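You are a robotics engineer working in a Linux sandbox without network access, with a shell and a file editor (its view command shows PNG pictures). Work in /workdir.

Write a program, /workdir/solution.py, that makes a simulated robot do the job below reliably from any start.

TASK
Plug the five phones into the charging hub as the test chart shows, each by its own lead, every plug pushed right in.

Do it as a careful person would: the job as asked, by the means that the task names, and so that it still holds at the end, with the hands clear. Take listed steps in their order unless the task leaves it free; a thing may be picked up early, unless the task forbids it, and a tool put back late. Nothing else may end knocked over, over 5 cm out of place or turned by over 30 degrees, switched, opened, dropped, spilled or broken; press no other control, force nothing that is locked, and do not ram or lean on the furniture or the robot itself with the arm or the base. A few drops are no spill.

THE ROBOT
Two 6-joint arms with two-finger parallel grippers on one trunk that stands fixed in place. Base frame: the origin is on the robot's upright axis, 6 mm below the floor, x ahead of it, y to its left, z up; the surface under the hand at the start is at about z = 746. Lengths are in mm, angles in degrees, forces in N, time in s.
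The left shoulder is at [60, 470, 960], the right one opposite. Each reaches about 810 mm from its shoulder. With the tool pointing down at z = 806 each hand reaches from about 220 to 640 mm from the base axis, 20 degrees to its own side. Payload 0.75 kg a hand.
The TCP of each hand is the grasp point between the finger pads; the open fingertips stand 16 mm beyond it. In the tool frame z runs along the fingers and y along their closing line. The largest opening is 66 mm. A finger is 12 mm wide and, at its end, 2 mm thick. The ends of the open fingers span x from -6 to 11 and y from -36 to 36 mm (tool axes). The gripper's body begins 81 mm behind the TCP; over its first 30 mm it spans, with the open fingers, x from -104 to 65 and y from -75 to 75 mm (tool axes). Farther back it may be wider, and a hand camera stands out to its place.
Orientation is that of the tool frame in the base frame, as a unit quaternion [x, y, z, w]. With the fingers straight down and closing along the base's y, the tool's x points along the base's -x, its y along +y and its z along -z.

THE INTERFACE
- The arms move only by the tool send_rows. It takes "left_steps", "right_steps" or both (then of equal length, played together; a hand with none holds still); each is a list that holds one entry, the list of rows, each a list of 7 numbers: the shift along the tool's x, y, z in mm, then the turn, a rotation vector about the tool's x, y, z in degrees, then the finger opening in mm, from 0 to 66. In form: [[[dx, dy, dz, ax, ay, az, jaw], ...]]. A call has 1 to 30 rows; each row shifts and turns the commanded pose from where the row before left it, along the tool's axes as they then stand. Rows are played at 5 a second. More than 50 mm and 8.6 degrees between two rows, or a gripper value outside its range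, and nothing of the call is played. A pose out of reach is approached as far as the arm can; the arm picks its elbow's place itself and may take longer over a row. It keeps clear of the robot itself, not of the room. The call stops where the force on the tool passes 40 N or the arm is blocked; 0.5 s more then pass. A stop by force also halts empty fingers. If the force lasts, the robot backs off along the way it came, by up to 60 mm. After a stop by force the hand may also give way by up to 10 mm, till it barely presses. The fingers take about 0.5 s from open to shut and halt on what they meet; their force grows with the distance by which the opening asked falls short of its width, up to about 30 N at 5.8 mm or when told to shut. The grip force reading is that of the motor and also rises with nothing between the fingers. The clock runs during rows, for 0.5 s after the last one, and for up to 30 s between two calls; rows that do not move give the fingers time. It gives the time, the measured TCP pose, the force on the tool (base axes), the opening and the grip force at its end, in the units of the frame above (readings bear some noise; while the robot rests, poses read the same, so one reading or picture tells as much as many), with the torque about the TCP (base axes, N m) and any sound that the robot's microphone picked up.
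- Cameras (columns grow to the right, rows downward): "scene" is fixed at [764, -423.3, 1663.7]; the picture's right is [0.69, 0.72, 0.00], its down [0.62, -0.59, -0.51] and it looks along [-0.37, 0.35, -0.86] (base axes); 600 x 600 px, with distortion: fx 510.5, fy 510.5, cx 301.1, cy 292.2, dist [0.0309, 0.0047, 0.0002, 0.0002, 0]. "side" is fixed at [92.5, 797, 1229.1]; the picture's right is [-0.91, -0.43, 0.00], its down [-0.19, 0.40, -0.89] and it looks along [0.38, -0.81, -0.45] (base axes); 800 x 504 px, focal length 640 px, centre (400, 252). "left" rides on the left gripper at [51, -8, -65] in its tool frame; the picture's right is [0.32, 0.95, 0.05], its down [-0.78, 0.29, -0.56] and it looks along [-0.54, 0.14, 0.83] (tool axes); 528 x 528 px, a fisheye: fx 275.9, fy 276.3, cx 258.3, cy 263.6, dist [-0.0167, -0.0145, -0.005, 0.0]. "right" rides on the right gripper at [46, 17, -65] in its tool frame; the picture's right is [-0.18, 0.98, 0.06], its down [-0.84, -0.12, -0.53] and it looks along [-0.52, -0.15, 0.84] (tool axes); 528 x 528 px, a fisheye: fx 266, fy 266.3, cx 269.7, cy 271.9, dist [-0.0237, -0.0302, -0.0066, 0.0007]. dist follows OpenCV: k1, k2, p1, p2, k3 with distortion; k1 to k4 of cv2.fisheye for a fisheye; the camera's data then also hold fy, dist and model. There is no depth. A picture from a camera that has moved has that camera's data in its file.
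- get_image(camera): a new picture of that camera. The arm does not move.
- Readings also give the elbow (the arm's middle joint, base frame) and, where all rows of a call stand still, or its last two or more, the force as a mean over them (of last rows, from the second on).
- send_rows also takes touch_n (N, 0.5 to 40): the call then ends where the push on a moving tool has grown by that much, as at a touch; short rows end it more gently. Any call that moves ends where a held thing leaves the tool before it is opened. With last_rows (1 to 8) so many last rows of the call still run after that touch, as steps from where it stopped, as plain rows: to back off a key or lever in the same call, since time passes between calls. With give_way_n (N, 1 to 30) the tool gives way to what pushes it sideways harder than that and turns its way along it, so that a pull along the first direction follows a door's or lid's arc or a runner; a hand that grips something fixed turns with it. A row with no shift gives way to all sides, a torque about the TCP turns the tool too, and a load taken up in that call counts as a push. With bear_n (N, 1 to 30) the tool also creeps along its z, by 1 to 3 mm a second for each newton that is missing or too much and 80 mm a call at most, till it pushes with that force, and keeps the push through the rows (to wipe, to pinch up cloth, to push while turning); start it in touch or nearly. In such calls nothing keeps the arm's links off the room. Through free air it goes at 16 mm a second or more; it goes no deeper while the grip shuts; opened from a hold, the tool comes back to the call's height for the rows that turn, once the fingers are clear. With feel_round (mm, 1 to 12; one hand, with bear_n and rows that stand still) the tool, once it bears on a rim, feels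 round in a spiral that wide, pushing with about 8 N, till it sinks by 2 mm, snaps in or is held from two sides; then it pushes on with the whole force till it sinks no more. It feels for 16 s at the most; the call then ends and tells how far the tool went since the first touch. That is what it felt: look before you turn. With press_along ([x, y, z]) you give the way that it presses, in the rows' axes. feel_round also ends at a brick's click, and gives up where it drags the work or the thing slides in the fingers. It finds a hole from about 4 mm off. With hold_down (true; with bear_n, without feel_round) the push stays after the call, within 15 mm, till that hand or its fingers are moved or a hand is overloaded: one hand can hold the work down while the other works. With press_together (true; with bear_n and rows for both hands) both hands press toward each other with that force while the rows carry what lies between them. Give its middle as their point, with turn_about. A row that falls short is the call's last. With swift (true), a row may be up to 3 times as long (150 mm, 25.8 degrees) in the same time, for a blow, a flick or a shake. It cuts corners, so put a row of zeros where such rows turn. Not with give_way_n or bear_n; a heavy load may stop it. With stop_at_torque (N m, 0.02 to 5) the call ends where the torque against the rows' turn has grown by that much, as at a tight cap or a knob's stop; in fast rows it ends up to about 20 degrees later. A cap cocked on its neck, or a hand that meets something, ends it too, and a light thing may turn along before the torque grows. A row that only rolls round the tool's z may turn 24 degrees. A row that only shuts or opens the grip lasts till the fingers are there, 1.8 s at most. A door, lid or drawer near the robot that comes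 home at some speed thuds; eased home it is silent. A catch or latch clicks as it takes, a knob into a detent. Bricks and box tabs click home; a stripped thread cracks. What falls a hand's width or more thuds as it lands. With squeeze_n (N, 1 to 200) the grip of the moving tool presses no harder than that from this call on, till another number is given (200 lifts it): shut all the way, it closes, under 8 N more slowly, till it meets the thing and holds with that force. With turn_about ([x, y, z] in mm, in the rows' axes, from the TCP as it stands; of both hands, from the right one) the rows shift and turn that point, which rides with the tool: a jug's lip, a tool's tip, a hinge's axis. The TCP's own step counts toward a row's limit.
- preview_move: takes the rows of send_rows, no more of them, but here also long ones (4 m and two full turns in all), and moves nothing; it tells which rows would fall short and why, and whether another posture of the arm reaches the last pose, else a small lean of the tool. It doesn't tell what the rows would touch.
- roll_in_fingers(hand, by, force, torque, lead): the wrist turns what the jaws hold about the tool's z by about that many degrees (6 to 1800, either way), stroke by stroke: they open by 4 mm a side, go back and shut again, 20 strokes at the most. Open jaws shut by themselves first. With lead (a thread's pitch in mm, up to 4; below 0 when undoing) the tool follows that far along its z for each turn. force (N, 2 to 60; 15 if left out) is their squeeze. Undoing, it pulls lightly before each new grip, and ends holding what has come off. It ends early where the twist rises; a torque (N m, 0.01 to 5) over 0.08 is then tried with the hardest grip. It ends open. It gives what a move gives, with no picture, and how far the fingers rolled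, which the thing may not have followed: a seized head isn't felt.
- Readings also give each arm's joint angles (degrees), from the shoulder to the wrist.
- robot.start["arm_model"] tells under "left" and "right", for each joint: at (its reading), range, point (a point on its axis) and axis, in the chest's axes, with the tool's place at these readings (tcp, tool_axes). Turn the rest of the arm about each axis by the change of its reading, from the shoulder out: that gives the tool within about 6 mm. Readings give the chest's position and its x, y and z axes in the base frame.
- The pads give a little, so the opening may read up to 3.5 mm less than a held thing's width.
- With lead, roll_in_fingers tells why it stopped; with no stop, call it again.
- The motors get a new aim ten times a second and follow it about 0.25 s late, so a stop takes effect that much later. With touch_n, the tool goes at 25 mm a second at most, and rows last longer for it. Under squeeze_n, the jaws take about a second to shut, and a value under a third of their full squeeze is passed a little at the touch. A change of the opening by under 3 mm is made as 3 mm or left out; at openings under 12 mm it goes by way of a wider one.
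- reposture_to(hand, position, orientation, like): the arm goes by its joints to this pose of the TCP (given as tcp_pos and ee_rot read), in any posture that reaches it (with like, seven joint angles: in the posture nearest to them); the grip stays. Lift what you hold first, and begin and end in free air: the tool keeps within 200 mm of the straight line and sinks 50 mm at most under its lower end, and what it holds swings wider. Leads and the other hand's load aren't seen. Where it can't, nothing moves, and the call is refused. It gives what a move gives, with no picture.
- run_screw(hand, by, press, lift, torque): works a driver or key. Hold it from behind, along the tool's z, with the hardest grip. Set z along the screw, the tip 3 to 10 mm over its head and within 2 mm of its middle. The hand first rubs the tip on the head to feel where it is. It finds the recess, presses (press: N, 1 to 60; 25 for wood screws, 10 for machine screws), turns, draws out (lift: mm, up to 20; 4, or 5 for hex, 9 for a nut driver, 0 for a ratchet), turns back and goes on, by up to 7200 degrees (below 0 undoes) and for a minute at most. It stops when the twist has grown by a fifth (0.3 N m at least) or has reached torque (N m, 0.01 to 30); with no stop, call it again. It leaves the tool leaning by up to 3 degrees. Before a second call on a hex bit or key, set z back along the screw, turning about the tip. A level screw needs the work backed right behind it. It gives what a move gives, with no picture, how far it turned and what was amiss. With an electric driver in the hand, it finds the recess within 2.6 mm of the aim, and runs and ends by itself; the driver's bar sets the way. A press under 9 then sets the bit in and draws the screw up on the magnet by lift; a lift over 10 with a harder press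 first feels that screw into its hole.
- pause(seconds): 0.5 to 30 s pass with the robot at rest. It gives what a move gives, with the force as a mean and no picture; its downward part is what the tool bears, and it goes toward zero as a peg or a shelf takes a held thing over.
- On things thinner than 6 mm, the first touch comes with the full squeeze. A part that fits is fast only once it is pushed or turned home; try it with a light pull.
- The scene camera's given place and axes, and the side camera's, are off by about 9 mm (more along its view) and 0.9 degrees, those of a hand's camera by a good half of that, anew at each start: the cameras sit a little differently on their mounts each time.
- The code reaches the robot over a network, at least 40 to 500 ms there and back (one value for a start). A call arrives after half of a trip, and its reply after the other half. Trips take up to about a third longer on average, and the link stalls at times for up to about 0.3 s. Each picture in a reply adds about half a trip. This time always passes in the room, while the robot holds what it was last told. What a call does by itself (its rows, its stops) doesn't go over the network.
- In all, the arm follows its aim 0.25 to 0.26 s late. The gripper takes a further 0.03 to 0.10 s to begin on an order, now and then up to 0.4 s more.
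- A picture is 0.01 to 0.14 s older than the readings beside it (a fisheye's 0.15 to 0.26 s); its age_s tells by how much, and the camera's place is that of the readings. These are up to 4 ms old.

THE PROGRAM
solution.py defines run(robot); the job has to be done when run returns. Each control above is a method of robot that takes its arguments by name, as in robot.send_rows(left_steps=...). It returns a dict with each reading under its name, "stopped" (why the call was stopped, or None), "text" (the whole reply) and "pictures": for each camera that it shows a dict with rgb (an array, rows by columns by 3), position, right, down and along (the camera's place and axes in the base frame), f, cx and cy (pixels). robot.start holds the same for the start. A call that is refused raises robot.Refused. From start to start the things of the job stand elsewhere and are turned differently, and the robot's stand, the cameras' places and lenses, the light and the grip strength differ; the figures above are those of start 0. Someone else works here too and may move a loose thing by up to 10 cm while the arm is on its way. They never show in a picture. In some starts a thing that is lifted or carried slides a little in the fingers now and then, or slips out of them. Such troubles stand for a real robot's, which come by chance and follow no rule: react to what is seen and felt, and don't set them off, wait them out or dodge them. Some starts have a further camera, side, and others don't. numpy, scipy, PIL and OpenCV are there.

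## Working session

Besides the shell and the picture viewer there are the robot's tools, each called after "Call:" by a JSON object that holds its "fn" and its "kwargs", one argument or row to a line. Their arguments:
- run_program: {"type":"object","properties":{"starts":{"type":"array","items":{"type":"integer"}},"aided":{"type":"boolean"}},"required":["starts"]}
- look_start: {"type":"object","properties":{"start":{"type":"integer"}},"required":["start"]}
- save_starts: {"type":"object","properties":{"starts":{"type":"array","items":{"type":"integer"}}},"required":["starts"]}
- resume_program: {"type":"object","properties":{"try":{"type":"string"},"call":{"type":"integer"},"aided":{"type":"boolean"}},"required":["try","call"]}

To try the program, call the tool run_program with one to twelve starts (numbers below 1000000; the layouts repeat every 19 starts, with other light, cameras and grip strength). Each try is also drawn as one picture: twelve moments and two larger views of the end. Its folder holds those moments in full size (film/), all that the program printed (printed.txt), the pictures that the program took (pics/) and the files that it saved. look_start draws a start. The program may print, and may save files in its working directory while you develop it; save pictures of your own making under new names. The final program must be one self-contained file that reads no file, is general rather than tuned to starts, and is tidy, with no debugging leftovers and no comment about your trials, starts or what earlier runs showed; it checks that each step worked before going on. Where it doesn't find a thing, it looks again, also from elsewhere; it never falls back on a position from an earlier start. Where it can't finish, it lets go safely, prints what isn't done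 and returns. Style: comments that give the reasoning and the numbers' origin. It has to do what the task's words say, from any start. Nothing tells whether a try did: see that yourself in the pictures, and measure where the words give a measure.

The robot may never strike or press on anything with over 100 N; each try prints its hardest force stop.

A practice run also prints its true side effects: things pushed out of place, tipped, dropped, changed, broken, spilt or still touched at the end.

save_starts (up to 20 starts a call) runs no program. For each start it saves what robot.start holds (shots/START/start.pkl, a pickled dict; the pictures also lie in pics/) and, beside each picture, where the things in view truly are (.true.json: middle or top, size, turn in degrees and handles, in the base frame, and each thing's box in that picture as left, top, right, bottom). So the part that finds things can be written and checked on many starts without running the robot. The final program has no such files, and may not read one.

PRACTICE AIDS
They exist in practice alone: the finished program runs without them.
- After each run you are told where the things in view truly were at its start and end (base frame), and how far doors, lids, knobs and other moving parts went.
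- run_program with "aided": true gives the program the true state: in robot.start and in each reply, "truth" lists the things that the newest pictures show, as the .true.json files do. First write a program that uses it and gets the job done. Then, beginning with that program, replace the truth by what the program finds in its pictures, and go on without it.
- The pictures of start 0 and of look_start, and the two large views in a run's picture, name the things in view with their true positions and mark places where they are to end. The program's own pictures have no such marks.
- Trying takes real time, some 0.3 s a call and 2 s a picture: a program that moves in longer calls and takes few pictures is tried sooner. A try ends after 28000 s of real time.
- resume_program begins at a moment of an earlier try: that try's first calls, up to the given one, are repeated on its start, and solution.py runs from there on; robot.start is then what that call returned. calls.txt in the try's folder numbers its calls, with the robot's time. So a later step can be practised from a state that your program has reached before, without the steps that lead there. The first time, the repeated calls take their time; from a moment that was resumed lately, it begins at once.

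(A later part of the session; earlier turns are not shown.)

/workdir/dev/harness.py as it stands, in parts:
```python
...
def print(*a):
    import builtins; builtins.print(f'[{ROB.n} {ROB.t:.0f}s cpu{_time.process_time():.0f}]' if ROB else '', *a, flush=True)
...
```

Call:
{"fn": "run_program", "kwargs": {
  "starts": [112,113,114,115,116,117,118,119,120,121,122,123]
}}

```text
start 112: the program ran to its end; ended at 770 s after 412 calls; force stops 0; side effects: none; picture: runs/050_start112/film.png
truly, at the start (base frame, mm): red test lead middle [322.0, 250.0, 749.0]; wide red plug middle [406.0, 328.0, 751.0], turned -29.0 degrees; slim red plug middle [448.0, 296.0, 750.0], turned -49.0 degrees; white test lead middle [292.0, 170.0, 749.0]; wide white plug middle [399.0, 221.0, 751.0], turned -86.0 degrees; slim white plug middle [428.0, 174.0, 750.0], turned -94.0 degrees; blue test lead middle [323.0, -175.0, 749.0]; wide blue plug middle [423.0, -225.0, 751.0], turned -130.0 degrees; slim blue plug middle [408.0, -292.0, 750.0], turned -142.0 degrees; yellow test lead middle [472.0, 425.0, 749.0]; wide yellow plug middle [585.0, 478.0, 751.0], turned -76.0 degrees; slim yellow plug middle [608.0, 409.0, 750.0], turned -67.0 degrees; grey test lead middle [516.0, -340.0, 749.0]; wide grey plug middle [630.0, -314.0, 751.0], turned -95.0 degrees; slim grey plug middle [652.0, -339.0, 750.0], turned -85.0 degrees; pink phone middle [543.0, 157.0, 817.0], turned -89.0 degrees
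truly, at the end (base frame, mm): red test lead middle [313.0, 70.0, 771.0]; wide red plug middle [395.0, 96.0, 771.0], turned -90.0 degrees; slim red plug middle [460.0, 70.0, 816.0], turned -88.0 degrees; white test lead middle [327.0, 125.0, 770.0]; wide white plug middle [396.0, 40.0, 771.0], turned -89.0 degrees; slim white plug middle [459.0, 156.0, 816.0], turned -89.0 degrees; blue test lead middle [317.0, -93.0, 770.0]; wide blue plug middle [396.0, -17.0, 771.0], turned -89.0 degrees; slim blue plug middle [462.0, -102.0, 816.0], turned -89.0 degrees; yellow test lead middle [321.0, -22.0, 771.0]; wide yellow plug middle [397.0, -72.0, 771.0], turned -89.0 degrees; slim yellow plug middle [461.0, -16.0, 816.0], turned -88.0 degrees; grey test lead middle [328.0, -210.0, 770.0]; wide grey plug middle [398.0, -128.0, 771.0], turned -89.0 degrees; slim grey plug middle [463.0, -187.0, 817.0], turned -89.0 degrees; orange phone middle [548.0, -186.0, 817.0], turned -89.0 degrees
All five phones are plugged in as the chart shows.

start 113: the program ran to its end; ended at 891 s after 454 calls; force stops 0; side effects: none; picture: runs/050_start113/film.png
truly, at the start (base frame, mm): red test lead middle [326.0, 397.0, 739.0]; wide red plug middle [435.0, 370.0, 741.0], turned -149.0 degrees; slim red plug middle [438.0, 320.0, 741.0], turned -114.0 degrees; white test lead middle [435.0, 235.0, 739.0]; wide white plug middle [536.0, 272.0, 741.0], turned -115.0 degrees; slim white plug middle [579.0, 202.0, 741.0], turned -95.0 degrees; blue test lead middle [258.0, -253.0, 740.0]; wide blue plug middle [315.0, -124.0, 741.0], turned -41.0 degrees; slim blue plug middle [366.0, -195.0, 741.0], turned -35.0 degrees; yellow test lead middle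 [572.0, 311.0, 739.0]; wide yellow plug middle [670.0, 316.0, 741.0], turned -39.0 degrees; slim yellow plug middle [659.0, 210.0, 741.0], turned -96.0 degrees; grey test lead middle [276.0, -341.0, 740.0]; wide grey plug middle [414.0, -356.0, 741.0], turned -48.0 degrees; slim grey plug middle [331.0, -370.0, 741.0], turned -37.0 degrees; purple phone middle [533.0, -132.0, 807.0], turned -96.0 degrees
truly, at the end (base frame, mm): red test lead middle [331.0, 24.0, 762.0]; wide red plug middle [406.0, 78.0, 761.0], turned -96.0 degrees; slim red plug middle [466.0, 49.0, 807.0], turned -97.0 degrees; white test lead middle [340.0, 120.0, 762.0]; wide white plug middle [400.0, 24.0, 761.0], turned -97.0 degrees; slim white plug middle [476.0, 133.0, 807.0], turned -96.0 degrees; blue test lead middle [307.0, -101.0, 761.0]; wide blue plug middle [395.0, -31.0, 761.0], turned -96.0 degrees; slim blue plug middle [449.0, -123.0, 807.0], turned -96.0 degrees; yellow test lead middle [351.0, 8.0, 762.0]; wide yellow plug middle [389.0, -85.0, 762.0], turned -96.0 degrees; slim yellow plug middle [458.0, -38.0, 807.0], turned -96.0 degrees; grey test lead middle [335.0, -149.0, 755.0]; wide grey plug middle [383.0, -140.0, 762.0], turned -96.0 degrees; slim grey plug middle [440.0, -209.0, 807.0], turned -96.0 degrees; orange phone middle [525.0, -217.0, 807.0], turned -96.0 degrees
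All five phones are plugged in as the chart shows.

start 114: the program ran to its end; ended at 1105 s after 504 calls; force stops 0; side effects: none; picture: runs/050_start114/film.png
truly, at the start (base frame, mm): red test lead middle [470.0, 300.0, 749.0]; wide red plug middle [592.0, 390.0, 750.0], turned -76.0 degrees; slim red plug middle [546.0, 339.0, 750.0], turned -24.0 degrees; white test lead middle [299.0, 282.0, 751.0]; wide white plug middle [405.0, 209.0, 750.0], turned -137.0 degrees; slim white plug middle [379.0, 200.0, 750.0], turned -152.0 degrees; blue test lead middle [403.0, -213.0, 749.0]; wide blue plug middle [539.0, -276.0, 750.0], turned -122.0 degrees; slim blue plug middle [429.0, -325.0, 750.0], turned -165.0 degrees; yellow test lead middle [343.0, 326.0, 749.0]; wide yellow plug middle [398.0, 385.0, 750.0], turned -91.0 degrees; slim yellow plug middle [464.0, 407.0, 750.0], turned -70.0 degrees; grey test lead middle [608.0, -371.0, 748.0]; slim grey plug middle [724.0, -282.0, 750.0], turned -41.0 degrees; pink phone middle [553.0, 121.0, 813.0], turned -84.0 degrees; black phone middle [562.0, 40.0, 813.0], turned -84.0 degrees
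truly, at the end (base frame, mm): red test lead middle [344.0, -1.0, 766.0]; wide red plug middle [415.0, 46.0, 769.0], turned -85.0 degrees; slim red plug middle [483.0, 33.0, 812.0], turned -84.0 degrees; white test lead middle [362.0, 8.0, 774.0]; wide white plug middle [420.0, -4.0, 769.0], turned -84.0 degrees; slim white plug middle [474.0, 112.0, 812.0], turned -82.0 degrees; blue test lead middle [373.0, -90.0, 773.0]; wide blue plug middle [425.0, -55.0, 770.0], turned -84.0 degrees; slim blue plug middle [499.0, -129.0, 812.0], turned 96.0 degrees; yellow test lead middle [358.0, -39.0, 778.0]; wide yellow plug middle [431.0, -106.0, 769.0], turned -84.0 degrees; slim yellow plug middle [491.0, -48.0, 812.0], turned -85.0 degrees; grey test lead middle [374.0, -241.0, 768.0]; wide grey plug middle [436.0, -157.0, 769.0], turned -85.0 degrees; slim grey plug middle [508.0, -209.0, 812.0], turned -84.0 degrees; orange phone middle [587.0, -201.0, 813.0], turned -84.0 degrees
All five phones are plugged in as the chart shows.

start 115: the program ran to its end; ended at 1039 s after 535 calls; force stops 0; side effects: none; picture: runs/050_start115/film.png
truly, at the start (base frame, mm): red test lead middle [501.0, 209.0, 739.0]; wide red plug middle [635.0, 270.0, 741.0], turned -66.0 degrees; slim red plug middle [604.0, 221.0, 740.0], turned -65.0 degrees; white test lead middle [332.0, 171.0, 739.0]; wide white plug middle [398.0, 252.0, 741.0], turned -61.0 degrees; slim white plug middle [453.0, 251.0, 740.0], turned -53.0 degrees; blue test lead middle [292.0, -272.0, 739.0]; wide blue plug middle [438.0, -244.0, 741.0], turned -84.0 degrees; slim blue plug middle [385.0, -302.0, 740.0], turned -66.0 degrees; yellow test lead middle [403.0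, 383.0, 739.0]; wide yellow plug middle [475.0, 402.0, 741.0], turned -117.0 degrees; slim yellow plug middle [560.0, 391.0, 740.0], turned -77.0 degrees; grey test lead middle [358.0, -452.0, 739.0]; wide grey plug middle [471.0, -381.0, 741.0], turned -79.0 degrees; slim grey plug middle [486.0, -469.0, 740.0], turned -99.0 degrees; pink phone middle [588.0, 126.0, 807.0], turned -94.0 degrees
truly, at the end (base frame, mm): red test lead middle [358.0, 92.0, 763.0]; wide red plug middle [435.0, 77.0, 761.0], turned -95.0 degrees; slim red plug middle [497.0, 47.0, 807.0], turned -96.0 degrees; white test lead middle [372.0, 115.0, 760.0]; wide white plug middle [431.0, 21.0, 761.0], turned -95.0 degrees; slim white plug middle [504.0, 132.0, 806.0], turned -94.0 degrees; blue test lead middle [342.0, -106.0, 759.0]; wide blue plug middle [427.0, -35.0, 761.0], turned -93.0 degrees; slim blue plug middle [485.0, -125.0, 805.0], turned -94.0 degrees; yellow test lead middle [355.0, -77.0, 760.0]; wide yellow plug middle [423.0, -90.0, 761.0], turned -94.0 degrees; slim yellow plug middle [492.0, -40.0, 806.0], turned -94.0 degrees; grey test lead middle [341.0, -218.0, 761.0]; wide grey plug middle [419.0, -146.0, 761.0], turned -94.0 degrees; slim grey plug middle [479.0, -211.0, 807.0], turned -93.0 degrees; orange phone middle [564.0, -217.0, 807.0], turned -94.0 degrees
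Trying again: the left arm was stopped (stopped in row 5 (left hand): the held thing left the tool; the commanded pose is now the measured one).
All five phones are plugged in as the chart shows.

start 116: the program ran to its end; ended at 902 s after 440 calls; force stops 0; side effects: none; picture: runs/050_start116/film.png
truly, at the start (base frame, mm): red test lead middle [473.0, 240.0, 741.0]; wide red plug middle [578.0, 315.0, 744.0], turned -64.0 degrees; slim red plug middle [595.0, 277.0, 743.0], turned -64.0 degrees; white test lead middle [301.0, 166.0, 741.0]; wide white plug middle [421.0, 215.0, 744.0], turned -83.0 degrees; slim white plug middle [432.0, 149.0, 743.0], turned -77.0 degrees; blue test lead middle [326.0, -291.0, 741.0]; wide blue plug middle [428.0, -220.0, 744.0], turned -98.0 degrees; slim blue plug middle [467.0, -333.0, 743.0], turned -100.0 degrees; yellow test lead middle [308.0, 315.0, 741.0]; wide yellow plug middle [335.0, 443.0, 744.0], turned -37.0 degrees; slim yellow plug middle [428.0, 386.0, 743.0], turned -55.0 degrees; grey test lead middle [555.0, -356.0, 741.0]; wide grey plug middle [656.0, -236.0, 744.0], turned -40.0 degrees; slim grey plug middle [643.0, -343.0, 743.0], turned -18.0 degrees; purple phone middle [573.0, -89.0, 808.0], turned -84.0 degrees
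truly, at the end (base frame, mm): red test lead middle [342.0, 97.0, 764.0]; wide red plug middle [404.0, 90.0, 764.0], turned -84.0 degrees; slim red plug middle [474.0, 68.0, 808.0], turned -84.0 degrees; white test lead middle [339.0, 113.0, 756.0]; wide white plug middle [410.0, 34.0, 764.0], turned -84.0 degrees; slim white plug middle [464.0, 151.0, 807.0], turned -83.0 degrees; blue test lead middle [355.0, -109.0, 757.0]; wide blue plug middle [416.0, -22.0, 764.0], turned -83.0 degrees; slim blue plug middle [492.0, -97.0, 807.0], turned -84.0 degrees; yellow test lead middle [398.0, -108.0, 766.0]; wide yellow plug middle [422.0, -77.0, 764.0], turned -85.0 degrees; slim yellow plug middle [482.0, -15.0, 807.0], turned -84.0 degrees; grey test lead middle [366.0, -214.0, 763.0]; wide grey plug middle [428.0, -133.0, 764.0], turned -83.0 degrees; slim grey plug middle [501.0, -181.0, 808.0], turned -84.0 degrees; pink phone middle [547.0, 161.0, 808.0], turned -84.0 degrees
All five phones are plugged in as the chart shows.

start 117: the program ran to its end; ended at 926 s after 467 calls; force stops 0; side effects: none; picture: runs/050_start117/film.png
truly, at the start (base frame, mm): red test lead middle [396.0, 341.0, 747.0]; wide red plug middle [514.0, 393.0, 749.0], turned -62.0 degrees; slim red plug middle [492.0, 363.0, 747.0], turned -117.0 degrees; white test lead middle [339.0, 108.0, 746.0]; wide white plug middle [356.0, 235.0, 748.0], turned -16.0 degrees; slim white plug middle [429.0, 206.0, 747.0], turned -32.0 degrees; blue test lead middle [272.0, -235.0, 746.0]; wide blue plug middle [423.0, -219.0, 748.0], turned -75.0 degrees; slim blue plug middle [347.0, -239.0, 747.0], turned -72.0 degrees; yellow test lead middle [290.0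, 521.0, 747.0]; wide yellow plug middle [407.0, 474.0, 748.0], turned -93.0 degrees; slim yellow plug middle [366.0, 431.0, 747.0], turned -154.0 degrees; grey test lead middle [440.0, -349.0, 746.0]; wide grey plug middle [554.0, -266.0, 748.0], turned -54.0 degrees; slim grey plug middle [563.0, -385.0, 747.0], turned -101.0 degrees; purple phone middle [511.0, -99.0, 808.0], turned -87.0 degrees
truly, at the end (base frame, mm): red test lead middle [285.0, 97.0, 768.0]; wide red plug middle [353.0, 83.0, 769.0], turned -87.0 degrees; slim red plug middle [426.0, 54.0, 808.0], turned -87.0 degrees; white test lead middle [287.0, 106.0, 769.0]; wide white plug middle [356.0, 28.0, 768.0], turned -88.0 degrees; slim white plug middle [422.0, 133.0, 808.0], turned -87.0 degrees; blue test lead middle [340.0, -39.0, 762.0]; wide blue plug middle [359.0, -28.0, 768.0], turned -86.0 degrees; slim blue plug middle [434.0, -103.0, 808.0], turned -86.0 degrees; yellow test lead middle [297.0, -12.0, 769.0]; wide yellow plug middle [361.0, -82.0, 769.0], turned -88.0 degrees; slim yellow plug middle [430.0, -24.0, 808.0], turned -88.0 degrees; grey test lead middle [301.0, -213.0, 766.0]; wide grey plug middle [364.0, -138.0, 768.0], turned -87.0 degrees; slim grey plug middle [438.0, -181.0, 808.0], turned -87.0 degrees; orange phone middle [516.0, -177.0, 808.0], turned -87.0 degrees
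Trying again: the wide white plug has shifted in the fingers.
All five phones are plugged in as the chart shows.

start 118: the program ran to its end; ended at 1016 s after 475 calls; force stops 0; side effects: none; picture: runs/050_start118/film.png
truly, at the start (base frame, mm): red test lead middle [549.0, 332.0, 747.0]; wide red plug middle [687.0, 364.0, 750.0], turned -82.0 degrees; slim red plug middle [630.0, 216.0, 749.0], turned -146.0 degrees; white test lead middle [414.0, 259.0, 747.0]; wide white plug middle [558.0, 257.0, 750.0], turned -125.0 degrees; slim white plug middle [481.0, 135.0, 749.0], turned -117.0 degrees; blue test lead middle [368.0, -234.0, 747.0]; wide blue plug middle [506.0, -289.0, 750.0], turned -126.0 degrees; slim blue plug middle [442.0, -291.0, 749.0], turned -126.0 degrees; yellow test lead middle [402.0, 429.0, 747.0]; wide yellow plug middle [497.0, 445.0, 750.0], turned -62.0 degrees; slim yellow plug middle [542.0, 422.0, 749.0], turned -102.0 degrees; grey test lead middle [529.0, -360.0, 749.0]; wide grey plug middle [642.0, -322.0, 750.0], turned -128.0 degrees; slim grey plug middle [605.0, -369.0, 749.0], turned -134.0 degrees; purple phone middle [581.0, -142.0, 815.0], turned -94.0 degrees
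truly, at the end (base frame, mm): red test lead middle [375.0, 90.0, 770.0]; wide red plug middle [445.0, 66.0, 770.0], turned -94.0 degrees; slim red plug middle [509.0, 33.0, 814.0], turned -94.0 degrees; white test lead middle [377.0, 101.0, 771.0]; wide white plug middle [441.0, 9.0, 770.0], turned -94.0 degrees; slim white plug middle [515.0, 117.0, 814.0], turned -94.0 degrees; blue test lead middle [359.0, -125.0, 764.0]; wide blue plug middle [437.0, -48.0, 770.0], turned -94.0 degrees; slim blue plug middle [498.0, -136.0, 814.0], turned -94.0 degrees; yellow test lead middle [372.0, -40.0, 769.0]; wide yellow plug middle [434.0, -104.0, 771.0], turned -94.0 degrees; slim yellow plug middle [504.0, -52.0, 814.0], turned -94.0 degrees; grey test lead middle [386.0, -258.0, 769.0]; wide grey plug middle [430.0, -161.0, 770.0], turned -93.0 degrees; slim grey plug middle [492.0, -222.0, 814.0], turned -93.0 degrees; orange phone middle [576.0, -227.0, 815.0], turned -94.0 degrees
All five phones are plugged in as the chart shows.

start 119: the program ran to its end; ended at 907 s after 449 calls; force stops 0; side effects: none; picture: runs/050_start119/film.png
truly, at the start (base frame, mm): red test lead middle [531.0, 392.0, 734.0]; wide red plug middle [638.0, 346.0, 735.0], turned -87.0 degrees; slim red plug middle [654.0, 377.0, 734.0], turned -84.0 degrees; white test lead middle [422.0, 172.0, 733.0]; wide white plug middle [436.0, 306.0, 735.0], turned -1.0 degrees; slim white plug middle [497.0, 254.0, 734.0], turned -10.0 degrees; blue test lead middle [383.0, -219.0, 733.0]; wide blue plug middle [484.0, -131.0, 735.0], turned -52.0 degrees; slim blue plug middle [513.0, -259.0, 734.0], turned -109.0 degrees; yellow test lead middle [417.0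, 501.0, 733.0]; wide yellow plug middle [532.0, 498.0, 735.0], turned -118.0 degrees; slim yellow plug middle [546.0, 474.0, 734.0], turned -84.0 degrees; grey test lead middle [381.0, -329.0, 733.0]; wide grey plug middle [515.0, -331.0, 735.0], turned -114.0 degrees; slim grey plug middle [475.0, -424.0, 734.0], turned -106.0 degrees; pink phone middle [594.0, 207.0, 798.0], turned -83.0 degrees
truly, at the end (base frame, mm): red test lead middle [383.0, 152.0, 756.0]; wide red plug middle [455.0, 132.0, 754.0], turned -82.0 degrees; slim red plug middle [524.0, 116.0, 798.0], turned -84.0 degrees; white test lead middle [387.0, 160.0, 753.0]; wide white plug middle [462.0, 79.0, 754.0], turned -84.0 degrees; slim white plug middle [514.0, 198.0, 797.0], turned -83.0 degrees; blue test lead middle [400.0, -58.0, 753.0]; wide blue plug middle [468.0, 26.0, 754.0], turned -83.0 degrees; slim blue plug middle [544.0, -47.0, 797.0], turned -83.0 degrees; yellow test lead middle [415.0, -45.0, 751.0]; wide yellow plug middle [474.0, -26.0, 754.0], turned -83.0 degrees; slim yellow plug middle [534.0, 34.0, 798.0], turned -83.0 degrees; grey test lead middle [412.0, -152.0, 753.0]; wide grey plug middle [481.0, -79.0, 754.0], turned -83.0 degrees; slim grey plug middle [553.0, -129.0, 797.0], turned -83.0 degrees; pink phone middle [595.0, 207.0, 798.0], turned -83.0 degrees
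All five phones are plugged in as the chart shows.

start 120: the program ran to its end; ended at 1429 s after 713 calls; force stops 0; side effects: none; picture: runs/050_start120/film.png
truly, at the start (base frame, mm): red test lead middle [490.0, 285.0, 751.0]; wide red plug middle [620.0, 304.0, 752.0], turned -83.0 degrees; slim red plug middle [606.0, 231.0, 751.0], turned -105.0 degrees; white test lead middle [432.0, 259.0, 750.0]; wide white plug middle [550.0, 179.0, 752.0], turned -165.0 degrees; slim white plug middle [463.0, 172.0, 751.0], turned -80.0 degrees; blue test lead middle [440.0, -311.0, 752.0]; wide blue plug middle [522.0, -330.0, 752.0], turned -151.0 degrees; slim blue plug middle [569.0, -346.0, 751.0], turned -147.0 degrees; yellow test lead middle [647.0, 413.0, 750.0]; wide yellow plug middle [756.0, 394.0, 752.0], turned -142.0 degrees; slim yellow plug middle [737.0, 290.0, 751.0], turned -130.0 degrees; grey test lead middle [427.0, -479.0, 750.0]; wide grey plug middle [509.0, -446.0, 752.0], turned -96.0 degrees; purple phone middle [569.0, -169.0, 815.0], turned -94.0 degrees; green phone middle [575.0, -87.0, 815.0], turned -94.0 degrees
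truly, at the end (base frame, mm): red test lead middle [361.0, -11.0, 767.0]; wide red plug middle [435.0, 32.0, 772.0], turned -94.0 degrees; slim red plug middle [500.0, 1.0, 815.0], turned -94.0 degrees; white test lead middle [372.0, 76.0, 773.0]; wide white plug middle [431.0, -22.0, 772.0], turned -94.0 degrees; slim white plug middle [506.0, 83.0, 815.0], turned -94.0 degrees; blue test lead middle [366.0, -134.0, 768.0]; wide blue plug middle [427.0, -77.0, 772.0], turned -93.0 degrees; slim blue plug middle [488.0, -163.0, 815.0], turned -95.0 degrees; yellow test lead middle [432.0, -160.0, 801.0]; wide yellow plug middle [423.0, -131.0, 772.0], turned -93.0 degrees; slim yellow plug middle [494.0, -81.0, 815.0], turned -94.0 degrees; grey test lead middle [337.0, -237.0, 771.0]; wide grey plug middle [420.0, -184.0, 772.0], turned -94.0 degrees; slim grey plug middle [482.0, -246.0, 815.0], turned -93.0 degrees; orange phone middle [563.0, -251.0, 815.0], turned -94.0 degrees
Trying again: the slim yellow plug cannot be made out between the fingers.
Trying again: the slim yellow plug cannot be made out between the fingers.
All five phones are plugged in as the chart shows.

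start 121: the program ran to its end; ended at 991 s after 459 calls; force stops 0; side effects: none; picture: runs/050_start121/film.png
truly, at the start (base frame, mm): red test lead middle [337.0, 349.0, 735.0]; wide red plug middle [422.0, 450.0, 738.0], turned -57.0 degrees; slim red plug middle [443.0, 414.0, 737.0], turned -57.0 degrees; white test lead middle [403.0, 443.0, 737.0]; wide white plug middle [524.0, 404.0, 738.0], turned -117.0 degrees; slim white plug middle [504.0, 367.0, 737.0], turned -117.0 degrees; blue test lead middle [369.0, -239.0, 735.0]; wide blue plug middle [398.0, -129.0, 738.0], turned -49.0 degrees; slim blue plug middle [472.0, -139.0, 737.0], turned -27.0 degrees; yellow test lead middle [432.0, 526.0, 735.0]; wide yellow plug middle [551.0, 481.0, 738.0], turned -102.0 degrees; slim yellow plug middle [541.0, 464.0, 737.0], turned -120.0 degrees; grey test lead middle [571.0, -256.0, 735.0]; wide grey plug middle [709.0, -286.0, 738.0], turned -122.0 degrees; slim grey plug middle [653.0, -337.0, 737.0], turned -92.0 degrees; pink phone middle [558.0, 252.0, 802.0], turned -86.0 degrees
truly, at the end (base frame, mm): red test lead middle [336.0, 193.0, 774.0]; wide red plug middle [413.0, 185.0, 758.0], turned -87.0 degrees; slim red plug middle [481.0, 162.0, 802.0], turned -86.0 degrees; white test lead middle [343.0, 201.0, 759.0]; wide white plug middle [417.0, 130.0, 758.0], turned -87.0 degrees; slim white plug middle [476.0, 246.0, 802.0], turned -85.0 degrees; blue test lead middle [348.0, -11.0, 757.0]; wide blue plug middle [420.0, 74.0, 758.0], turned -86.0 degrees; slim blue plug middle [491.0, -7.0, 802.0], turned -86.0 degrees; yellow test lead middle [346.0, 56.0, 758.0]; wide yellow plug middle [424.0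, 18.0, 759.0], turned -87.0 degrees; slim yellow plug middle [486.0, 78.0, 802.0], turned -86.0 degrees; grey test lead middle [360.0, -116.0, 756.0]; wide grey plug middle [427.0, -38.0, 758.0], turned -87.0 degrees; slim grey plug middle [497.0, -90.0, 802.0], turned -86.0 degrees; pink phone middle [559.0, 251.0, 802.0], turned -86.0 degrees
Trying again: the slim yellow plug is hemmed in.
All five phones are plugged in as the chart shows.

start 122: the program ran to its end; ended at 1239 s after 527 calls; force stops 0; side effects: none; picture: runs/050_start122/film.png
truly, at the start (base frame, mm): red test lead middle [509.0, 164.0, 746.0]; wide red plug middle [599.0, 206.0, 748.0], turned -68.0 degrees; slim red plug middle [661.0, 129.0, 747.0], turned -82.0 degrees; white test lead middle [286.0, 65.0, 745.0]; wide white plug middle [386.0, 168.0, 748.0], turned -38.0 degrees; slim white plug middle [398.0, 67.0, 747.0], turned -42.0 degrees; blue test lead middle [331.0, -425.0, 747.0]; wide blue plug middle [426.0, -398.0, 748.0], turned -132.0 degrees; slim blue plug middle [471.0, -436.0, 748.0], turned -101.0 degrees; yellow test lead middle [454.0, 262.0, 747.0]; wide yellow plug middle [596.0, 317.0, 748.0], turned -80.0 degrees; slim yellow plug middle [543.0, 235.0, 748.0], turned -37.0 degrees; grey test lead middle [422.0, -527.0, 746.0]; wide grey plug middle [554.0, -494.0, 748.0], turned -83.0 degrees; slim grey plug middle [543.0, -548.0, 747.0], turned -88.0 degrees; purple phone middle [565.0, -270.0, 814.0], turned -97.0 degrees
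truly, at the end (base frame, mm): red test lead middle [373.0, -22.0, 768.0]; wide red plug middle [440.0, -56.0, 769.0], turned -98.0 degrees; slim red plug middle [501.0, -89.0, 814.0], turned -97.0 degrees; white test lead middle [375.0, -15.0, 769.0]; wide white plug middle [434.0, -112.0, 769.0], turned -97.0 degrees; slim white plug middle [511.0, -4.0, 814.0], turned -97.0 degrees; blue test lead middle [345.0, -252.0, 768.0]; wide blue plug middle [427.0, -167.0, 768.0], turned -97.0 degrees; slim blue plug middle [481.0, -260.0, 814.0], turned -97.0 degrees; yellow test lead middle [369.0, -134.0, 769.0]; wide yellow plug middle [420.0, -222.0, 769.0], turned -98.0 degrees; slim yellow plug middle [491.0, -175.0, 814.0], turned -97.0 degrees; grey test lead middle [331.0, -345.0, 768.0]; wide grey plug middle [414.0, -278.0, 769.0], turned -97.0 degrees; slim grey plug middle [470.0, -345.0, 814.0], turned -95.0 degrees; orange phone middle [554.0, -355.0, 814.0], turned -97.0 degrees
Trying again: the slim yellow plug has shifted in the fingers.
All five phones are plugged in as the chart shows.

start 123: the program ran to its end; ended at 954 s after 492 calls; force stops 0; side effects: none; picture: runs/050_start123/film.png
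truly, at the start (base frame, mm): red test lead middle [295.0, 427.0, 740.0]; wide red plug middle [414.0, 368.0, 742.0], turned -134.0 degrees; slim red plug middle [380.0, 340.0, 741.0], turned -134.0 degrees; white test lead middle [409.0, 228.0, 740.0]; wide white plug middle [518.0, 271.0, 742.0], turned -101.0 degrees; slim white plug middle [545.0, 220.0, 741.0], turned -81.0 degrees; blue test lead middle [339.0, -173.0, 740.0]; wide blue plug middle [398.0, -262.0, 742.0], turned -117.0 degrees; slim blue plug middle [439.0, -257.0, 741.0], turned -139.0 degrees; yellow test lead middle [606.0, 363.0, 740.0]; wide yellow plug middle [700.0, 270.0, 742.0], turned -165.0 degrees; slim yellow plug middle [598.0, 223.0, 741.0], turned -171.0 degrees; grey test lead middle [467.0, -401.0, 740.0]; wide grey plug middle [593.0, -340.0, 742.0], turned -84.0 degrees; slim grey plug middle [585.0, -430.0, 741.0], turned -63.0 degrees; green phone middle [581.0, -41.0, 804.0], turned -89.0 degrees
truly, at the end (base frame, mm): red test lead middle [352.0, 42.0, 758.0]; wide red plug middle [432.0, 64.0, 761.0], turned -90.0 degrees; slim red plug middle [500.0, 39.0, 803.0], turned -89.0 degrees; white test lead middle [368.0, 46.0, 761.0]; wide white plug middle [433.0, 11.0, 761.0], turned -90.0 degrees; slim white plug middle [499.0, 120.0, 803.0], turned -89.0 degrees; blue test lead middle [419.0, -35.0, 756.0]; wide blue plug middle [433.0, -43.0, 761.0], turned -89.0 degrees; slim blue plug middle [502.0, -122.0, 803.0], turned -89.0 degrees; yellow test lead middle [373.0, -107.0, 757.0]; wide yellow plug middle [434.0, -96.0, 761.0], turned -89.0 degrees; slim yellow plug middle [501.0, -42.0, 804.0], turned -89.0 degrees; grey test lead middle [363.0, -220.0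, 760.0]; wide grey plug middle [435.0, -149.0, 761.0], turned -89.0 degrees; slim grey plug middle [503.0, -203.0, 803.0], turned -89.0 degrees; orange phone middle [583.0, -202.0, 804.0], turned -89.0 degrees
All five phones are plugged in as the chart shows.
```

View /workdir/runs/050_start120/film.png

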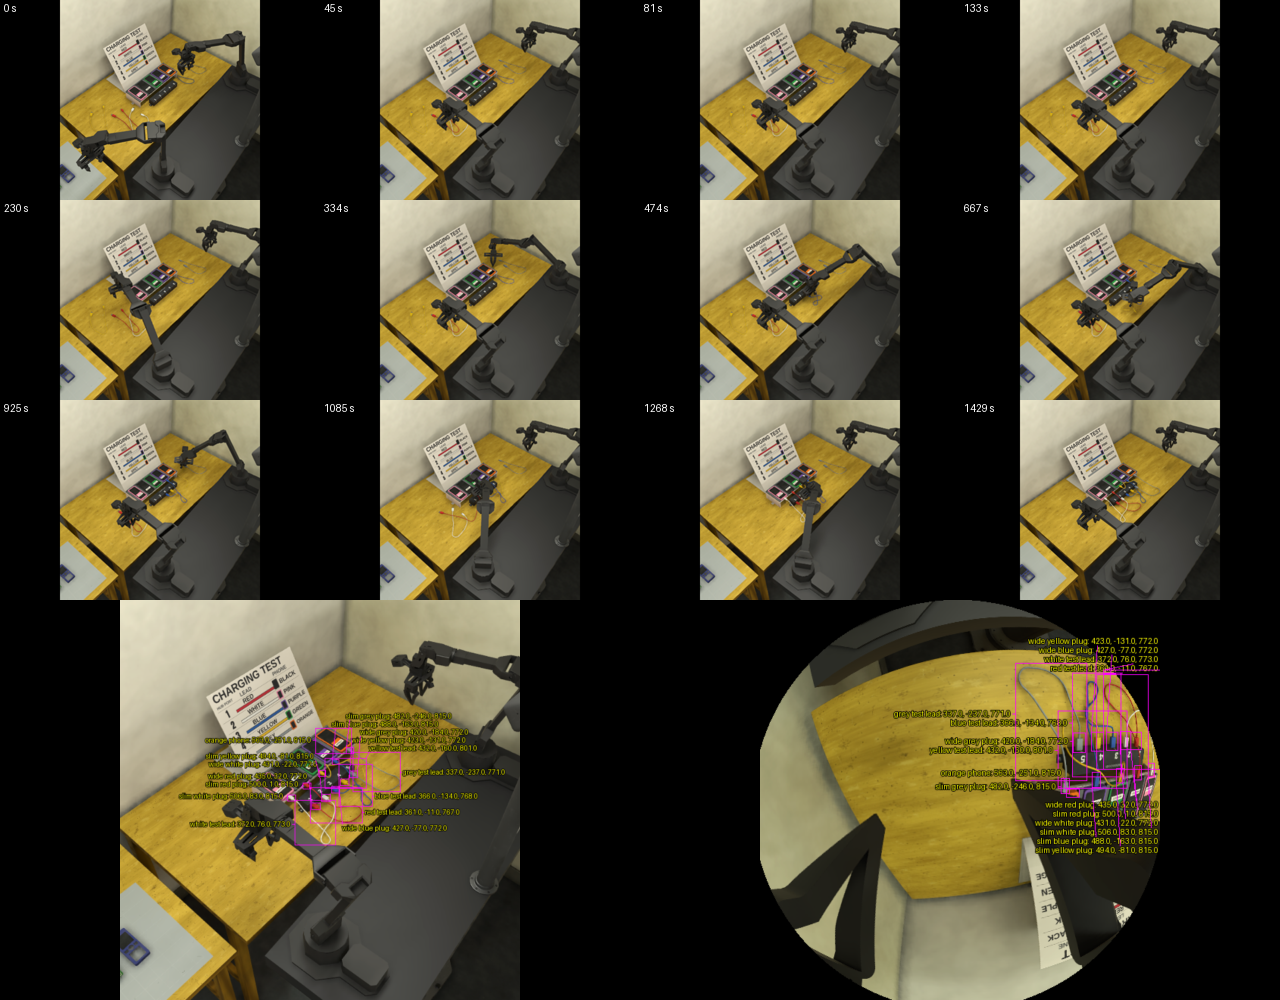

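```bash
cd /workdir && ls runs/050_start114/film runs/050_start114/pics | tail -42 | tr '\n' ' '; cat dev/pics.py
```

```text
453_right.json 453_right.png 455_right.json 455_right.png 457_right.json 457_right.png 464_right.json 464_right.png 480_left.json 480_left.png 482_left.json 482_left.png 489_left.json 489_left.png 504_left.json 504_left.png 506_left.json 506_left.png 508_left.json 508_left.png 515_left.json 515_left.png 537_right.json 537_right.png 539_right.json 539_right.png 541_right.json 541_right.png 543_right.json 543_right.png 545_right.json 545_right.png 547_right.json 547_right.png 549_right.json 549_right.png 554_left.json 554_left.png 556_left.json 556_left.png 558_left.json 558_left.png # usage: pics.py cols scale crop run n n n run n n ...
from replay import *
cols,sc,crop=int(sys.argv[1]),float(sys.argv[2]),int(sys.argv[3])
ims=[];lab=[]
for a in sys.argv[4:]:
    if 'start' in a:L=load_log(a);run=a;continue
    ns=[int(a)] if '-' not in a else [n for n in range(int(a.split('-')[0]),min(len(L),int(a.split('-')[1])+1)) if L[n][0]=='get_image']
    for n in ns:
        k,kw,o=L[n];p=unpack(o)['pictures'][kw['camera']];im=p['rgb'][:,:,::-1].copy()
        if kw['camera'] in('left','right'):
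            im=cv2.rotate(im,cv2.ROTATE_180);im=im[264-crop:264+crop,264-crop:264+crop]
        ims.append(np.clip(255*(im/255.)**0.75,0,255).astype(np.uint8));lab.append(f'{run.replace("start","")}:{n}')
mont(ims,cols,'/workdir/v/a.png',sc,lab)
```

```bash
cd /workdir && python3 - <<'E'
import cv2, glob, numpy as np
rows=[]
for run in ('050_start114','050_start115'):
    fs=sorted(glob.glob(f'runs/{run}/pics/*.png'))[-10:]
    ims=[]
    for f in fs:
        im=cv2.rotate(cv2.imread(f),cv2.ROTATE_180)[264-130:264+130,264-130:264+130]
        im=np.clip(255*(im/255.)**0.75,0,255).astype(np.uint8).copy()
        cv2.putText(im,run[-3:]+':'+f.split('/')[-1][:3],(2,12),0,0.4,(0,255,0))
        ims.append(im)
    rows+= [np.hstack(ims[:5]),np.hstack(ims[5:])]
cv2.imwrite('v/a.png',np.vstack(rows))
E
```

```text
(no output)
```

View /workdir/v/a.png

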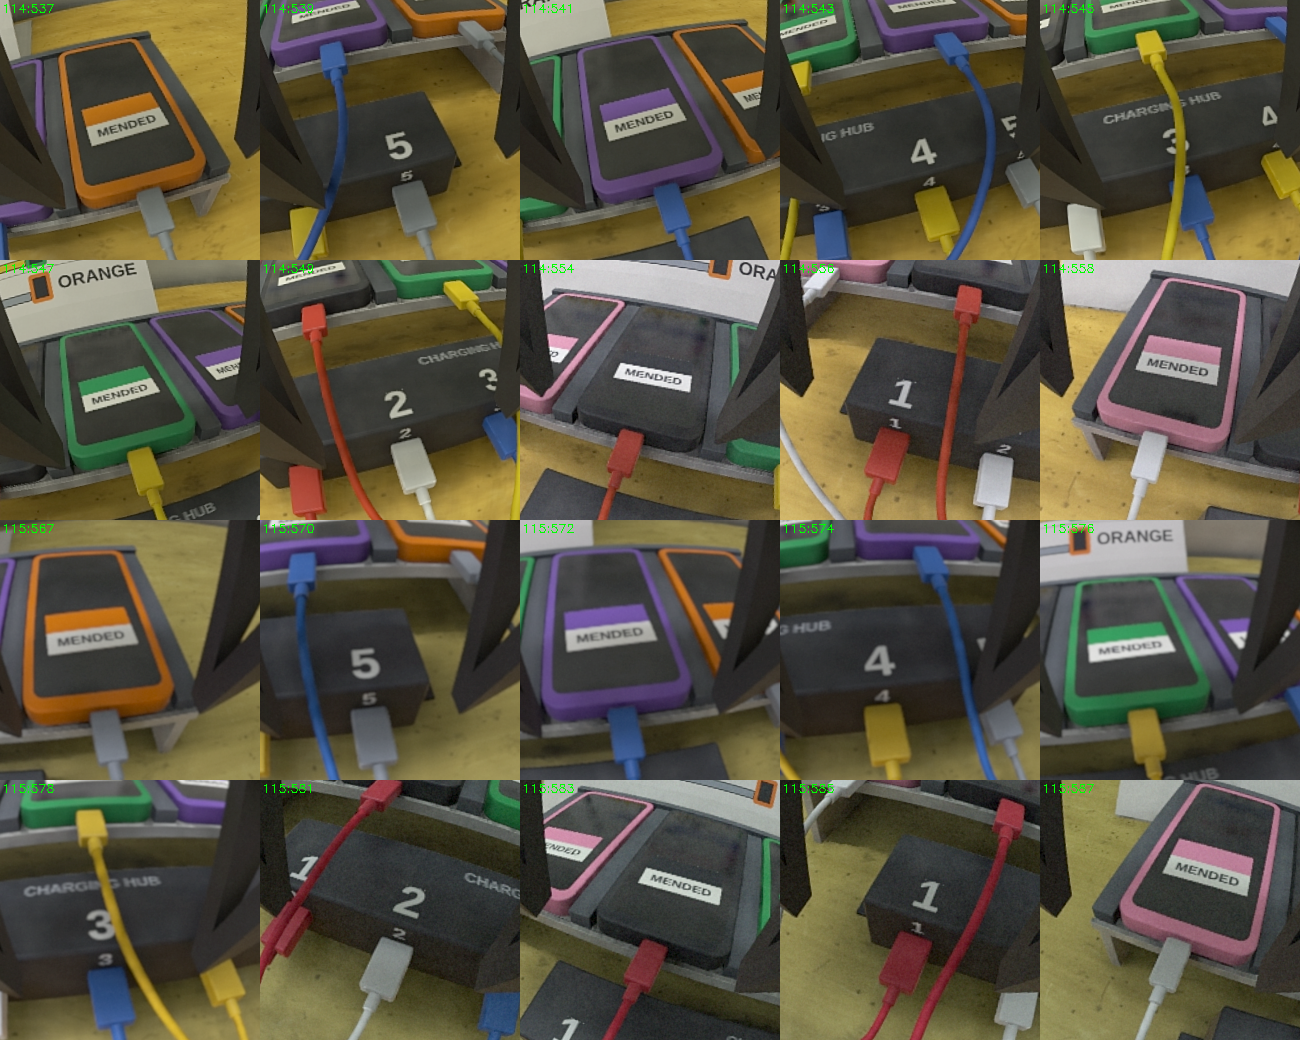

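```bash
cd /workdir && python3 - <<'E'
import cv2, glob, numpy as np
for name,runs in (('a',(112,113,116,117,118)),('b',(119,120,121,122,123))):
    rows=[]
    for n in runs:
        fs=sorted(glob.glob(f'runs/050_start{n}/pics/*.png'))[-12:]
        ims=[]
        for f in fs:
            im=cv2.rotate(cv2.imread(f),cv2.ROTATE_180)[264+15:264+115,264-55:264+75]
            im=cv2.resize(np.clip(255*(im/255.)**0.75,0,255).astype(np.uint8),None,fx=1.5,fy=1.3,interpolation=cv2.INTER_CUBIC)
            cv2.putText(im,f'{n}:'+f.split('/')[-1][:3],(2,12),0,0.4,(0,255,0))
            ims.append(im)
        rows+= [np.hstack(ims[:6]),np.hstack(ims[6:])]
    cv2.imwrite(f'v/{name}.png',np.vstack(rows))
T={112:([(395,96),(396,40),(396,-17),(397,-72),(398,-128)],[(459,156),(460,70),(461,-16),(462,-102),(463,-187)]),
113:([(406,78),(400,24),(395,-31),(389,-85),(383,-140)],[(476,133),(466,49),(458,-38),(449,-123),(440,-209)]),
114:([(415,46),(420,-4),(425,-55),(431,-106),(436,-157)],[(474,112),(483,33),(491,-48),(499,-129),(508,-209)]),
115:([(435,77),(431,21),(427,-35),(423,-90),(419,-146)],[(504,132),(497,47),(492,-40),(485,-125),(479,-211)]),
116:([(404,90),(410,34),(416,-22),(422,-77),(428,-133)],[(464,151),(474,68),(482,-15),(492,-97),(501,-181)]),
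117:([(353,83),(356,28),(359,-28),(361,-82),(364,-138)],[(422,133),(426,54),(430,-24),(434,-103),(438,-181)]),
118:([(445,66),(441,9),(437,-48),(434,-104),(430,-161)],[(515,117),(509,33),(504,-52),(498,-136),(492,-222)]),
119:([(455,132),(462,79),(468,26),(474,-26),(481,-79)],[(514,198),(524,116),(534,34),(544,-47),(553,-129)]),
120:([(435,32),(431,-22),(427,-77),(423,-131),(420,-184)],[(506,83),(500,1),(494,-81),(488,-163),(482,-246)]),
121:([(413,185),(417,130),(420,74),(424,18),(427,-38)],[(476,246),(481,162),(486,78),(491,-7),(497,-90)]),
122:([(440,-56),(434,-112),(427,-167),(420,-222),(414,-278)],[(511,-4),(501,-89),(491,-175),(481,-260),(470,-345)]),
123:([(432,64),(433,11),(433,-43),(434,-96),(435,-149)],[(499,120),(500,39),(501,-42),(502,-122),(503,-203)])}
for n,rows in T.items():
    print(n,[round(float(np.abs(np.array(r)[:,0]-np.polyval(np.polyfit(np.array(r)[:,1],np.array(r)[:,0],1),np.array(r)[:,1])).max()),2) for r in rows])
E
grep -v "send_rows$\|get_image$" runs/050_start115/calls.txt | head
```

```text
112 [0.41, 0.0]
113 [0.42, 0.8]
114 [0.38, 0.48]
115 [0.03, 0.64]
116 [0.04, 0.62]
117 [0.37, 0.02]
118 [0.37, 0.4]
119 [0.39, 0.44]
120 [0.36, 0.03]
121 [0.32, 0.44]
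122 [0.45, 0.42]
123 [0.41, 0.0]
1 0.9 s reposture_to
3 4.5 s reposture_to
337 660.5 s reposture_to
```

View /workdir/v/a.png

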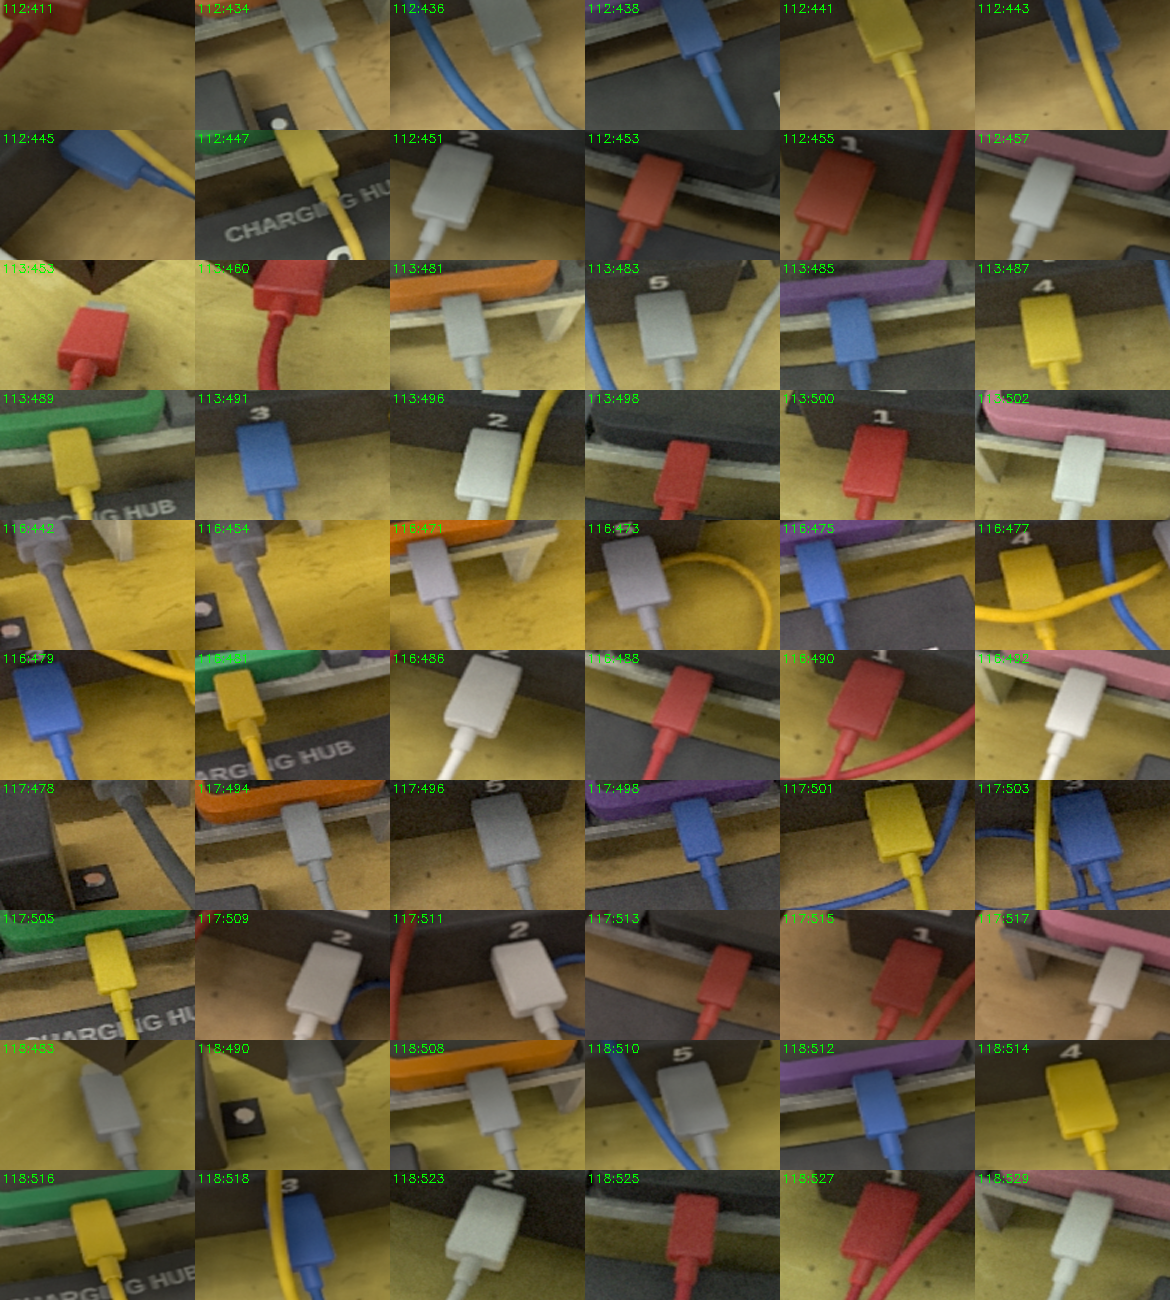

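View /workdir/v/b.png

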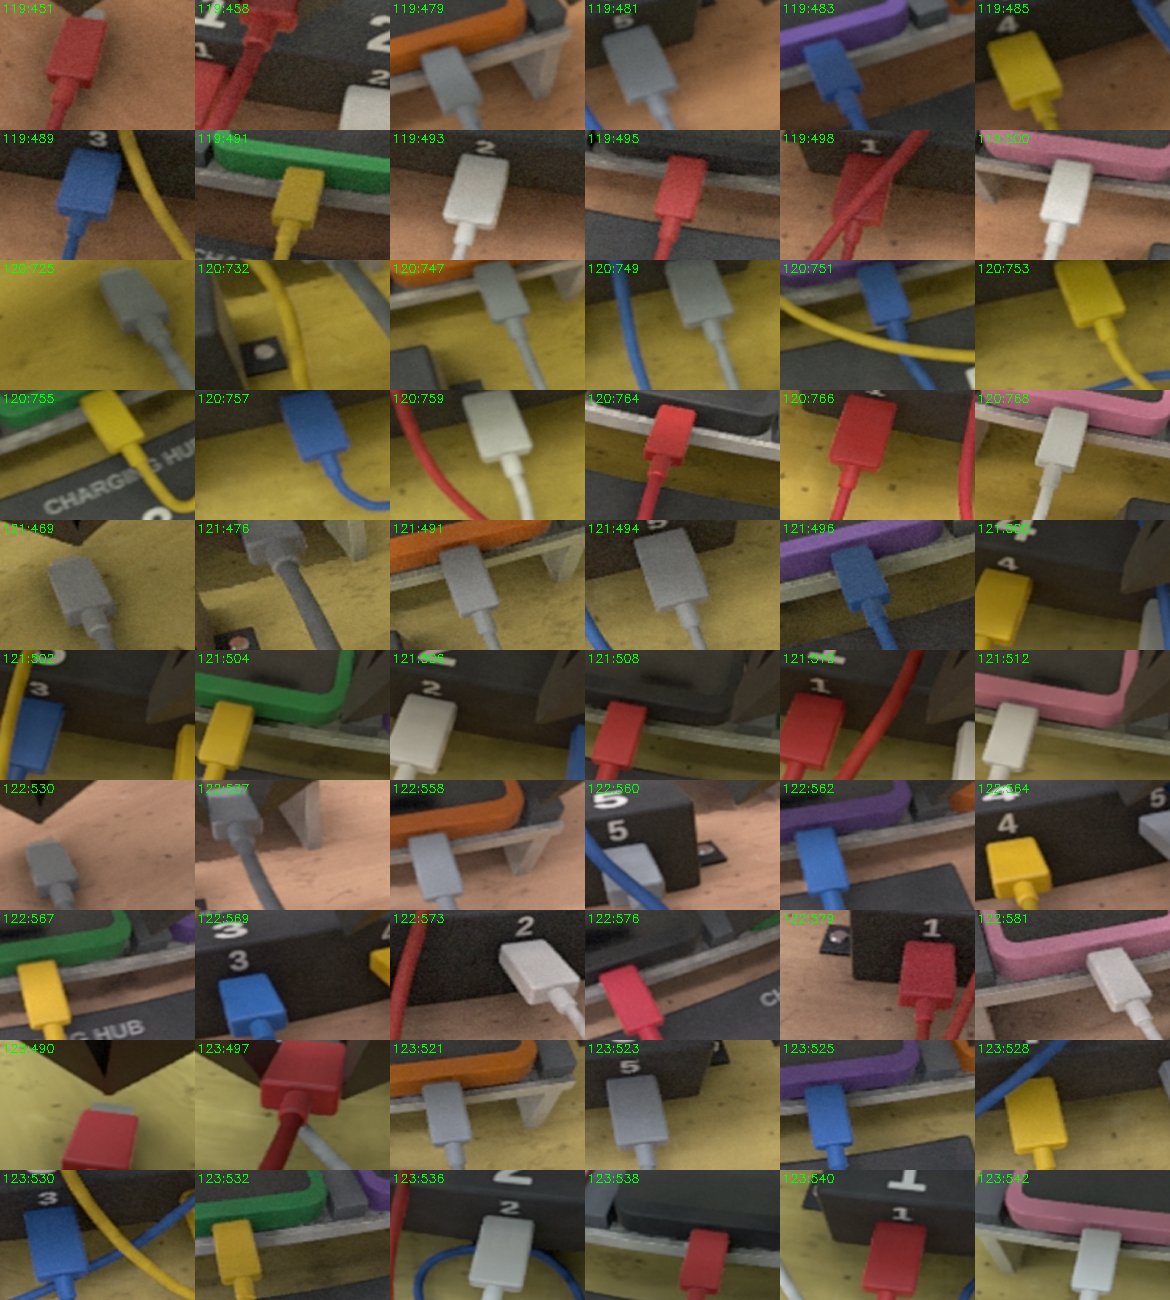

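```bash
cd /workdir && sed -n '322,345p' runs/050_start115/calls.txt | tr '\n' ';'; python3 - <<'E'
import cv2, glob, numpy as np
calls=[l.split() for l in open('runs/050_start115/calls.txt')]
gi=[int(c[0]) for c in calls if c[-1]=='get_image']
fs=sorted(f for f in glob.glob('runs/050_start115/pics/*.png') if '/000_' not in f)
print(len(gi),len(fs))
k=max(i for i,n in enumerate(gi) if n<337)+len(fs)-len(gi)
ims=[]
for i in range(k-2,k+4):
    im=cv2.resize(cv2.rotate(cv2.imread(fs[i]),cv2.ROTATE_180),(420,420))
    cv2.putText(im,str(gi[i-len(fs)+len(gi)]),(2,14),0,0.5,(0,255,0)); ims.append(im)
cv2.imwrite('v/a.png',np.vstack([np.hstack(ims[:3]),np.hstack(ims[3:])]))
E
cat src/*.py | grep -v '#DBG' | cmp - solution.py && echo "solution.py is the final build"
```

```text
322 636.7 s send_rows;323 637.6 s send_rows;324 639.0 s send_rows;325 641.0 s send_rows;326 643.2 s send_rows;327 645.5 s send_rows;328 645.5 s get_image;329 649.1 s send_rows;330 649.2 s get_image;331 650.2 s send_rows;332 652.0 s send_rows;333 654.0 s send_rows;334 655.8 s send_rows;335 657.6 s send_rows;336 659.7 s send_rows;337 660.5 s reposture_to;338 661.5 s send_rows;339 662.9 s send_rows;340 664.9 s send_rows;341 668.7 s send_rows;342 671.1 s send_rows;343 671.2 s get_image;344 673.8 s send_rows;345 673.9 s get_image;120 120
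solution.py is the final build
```

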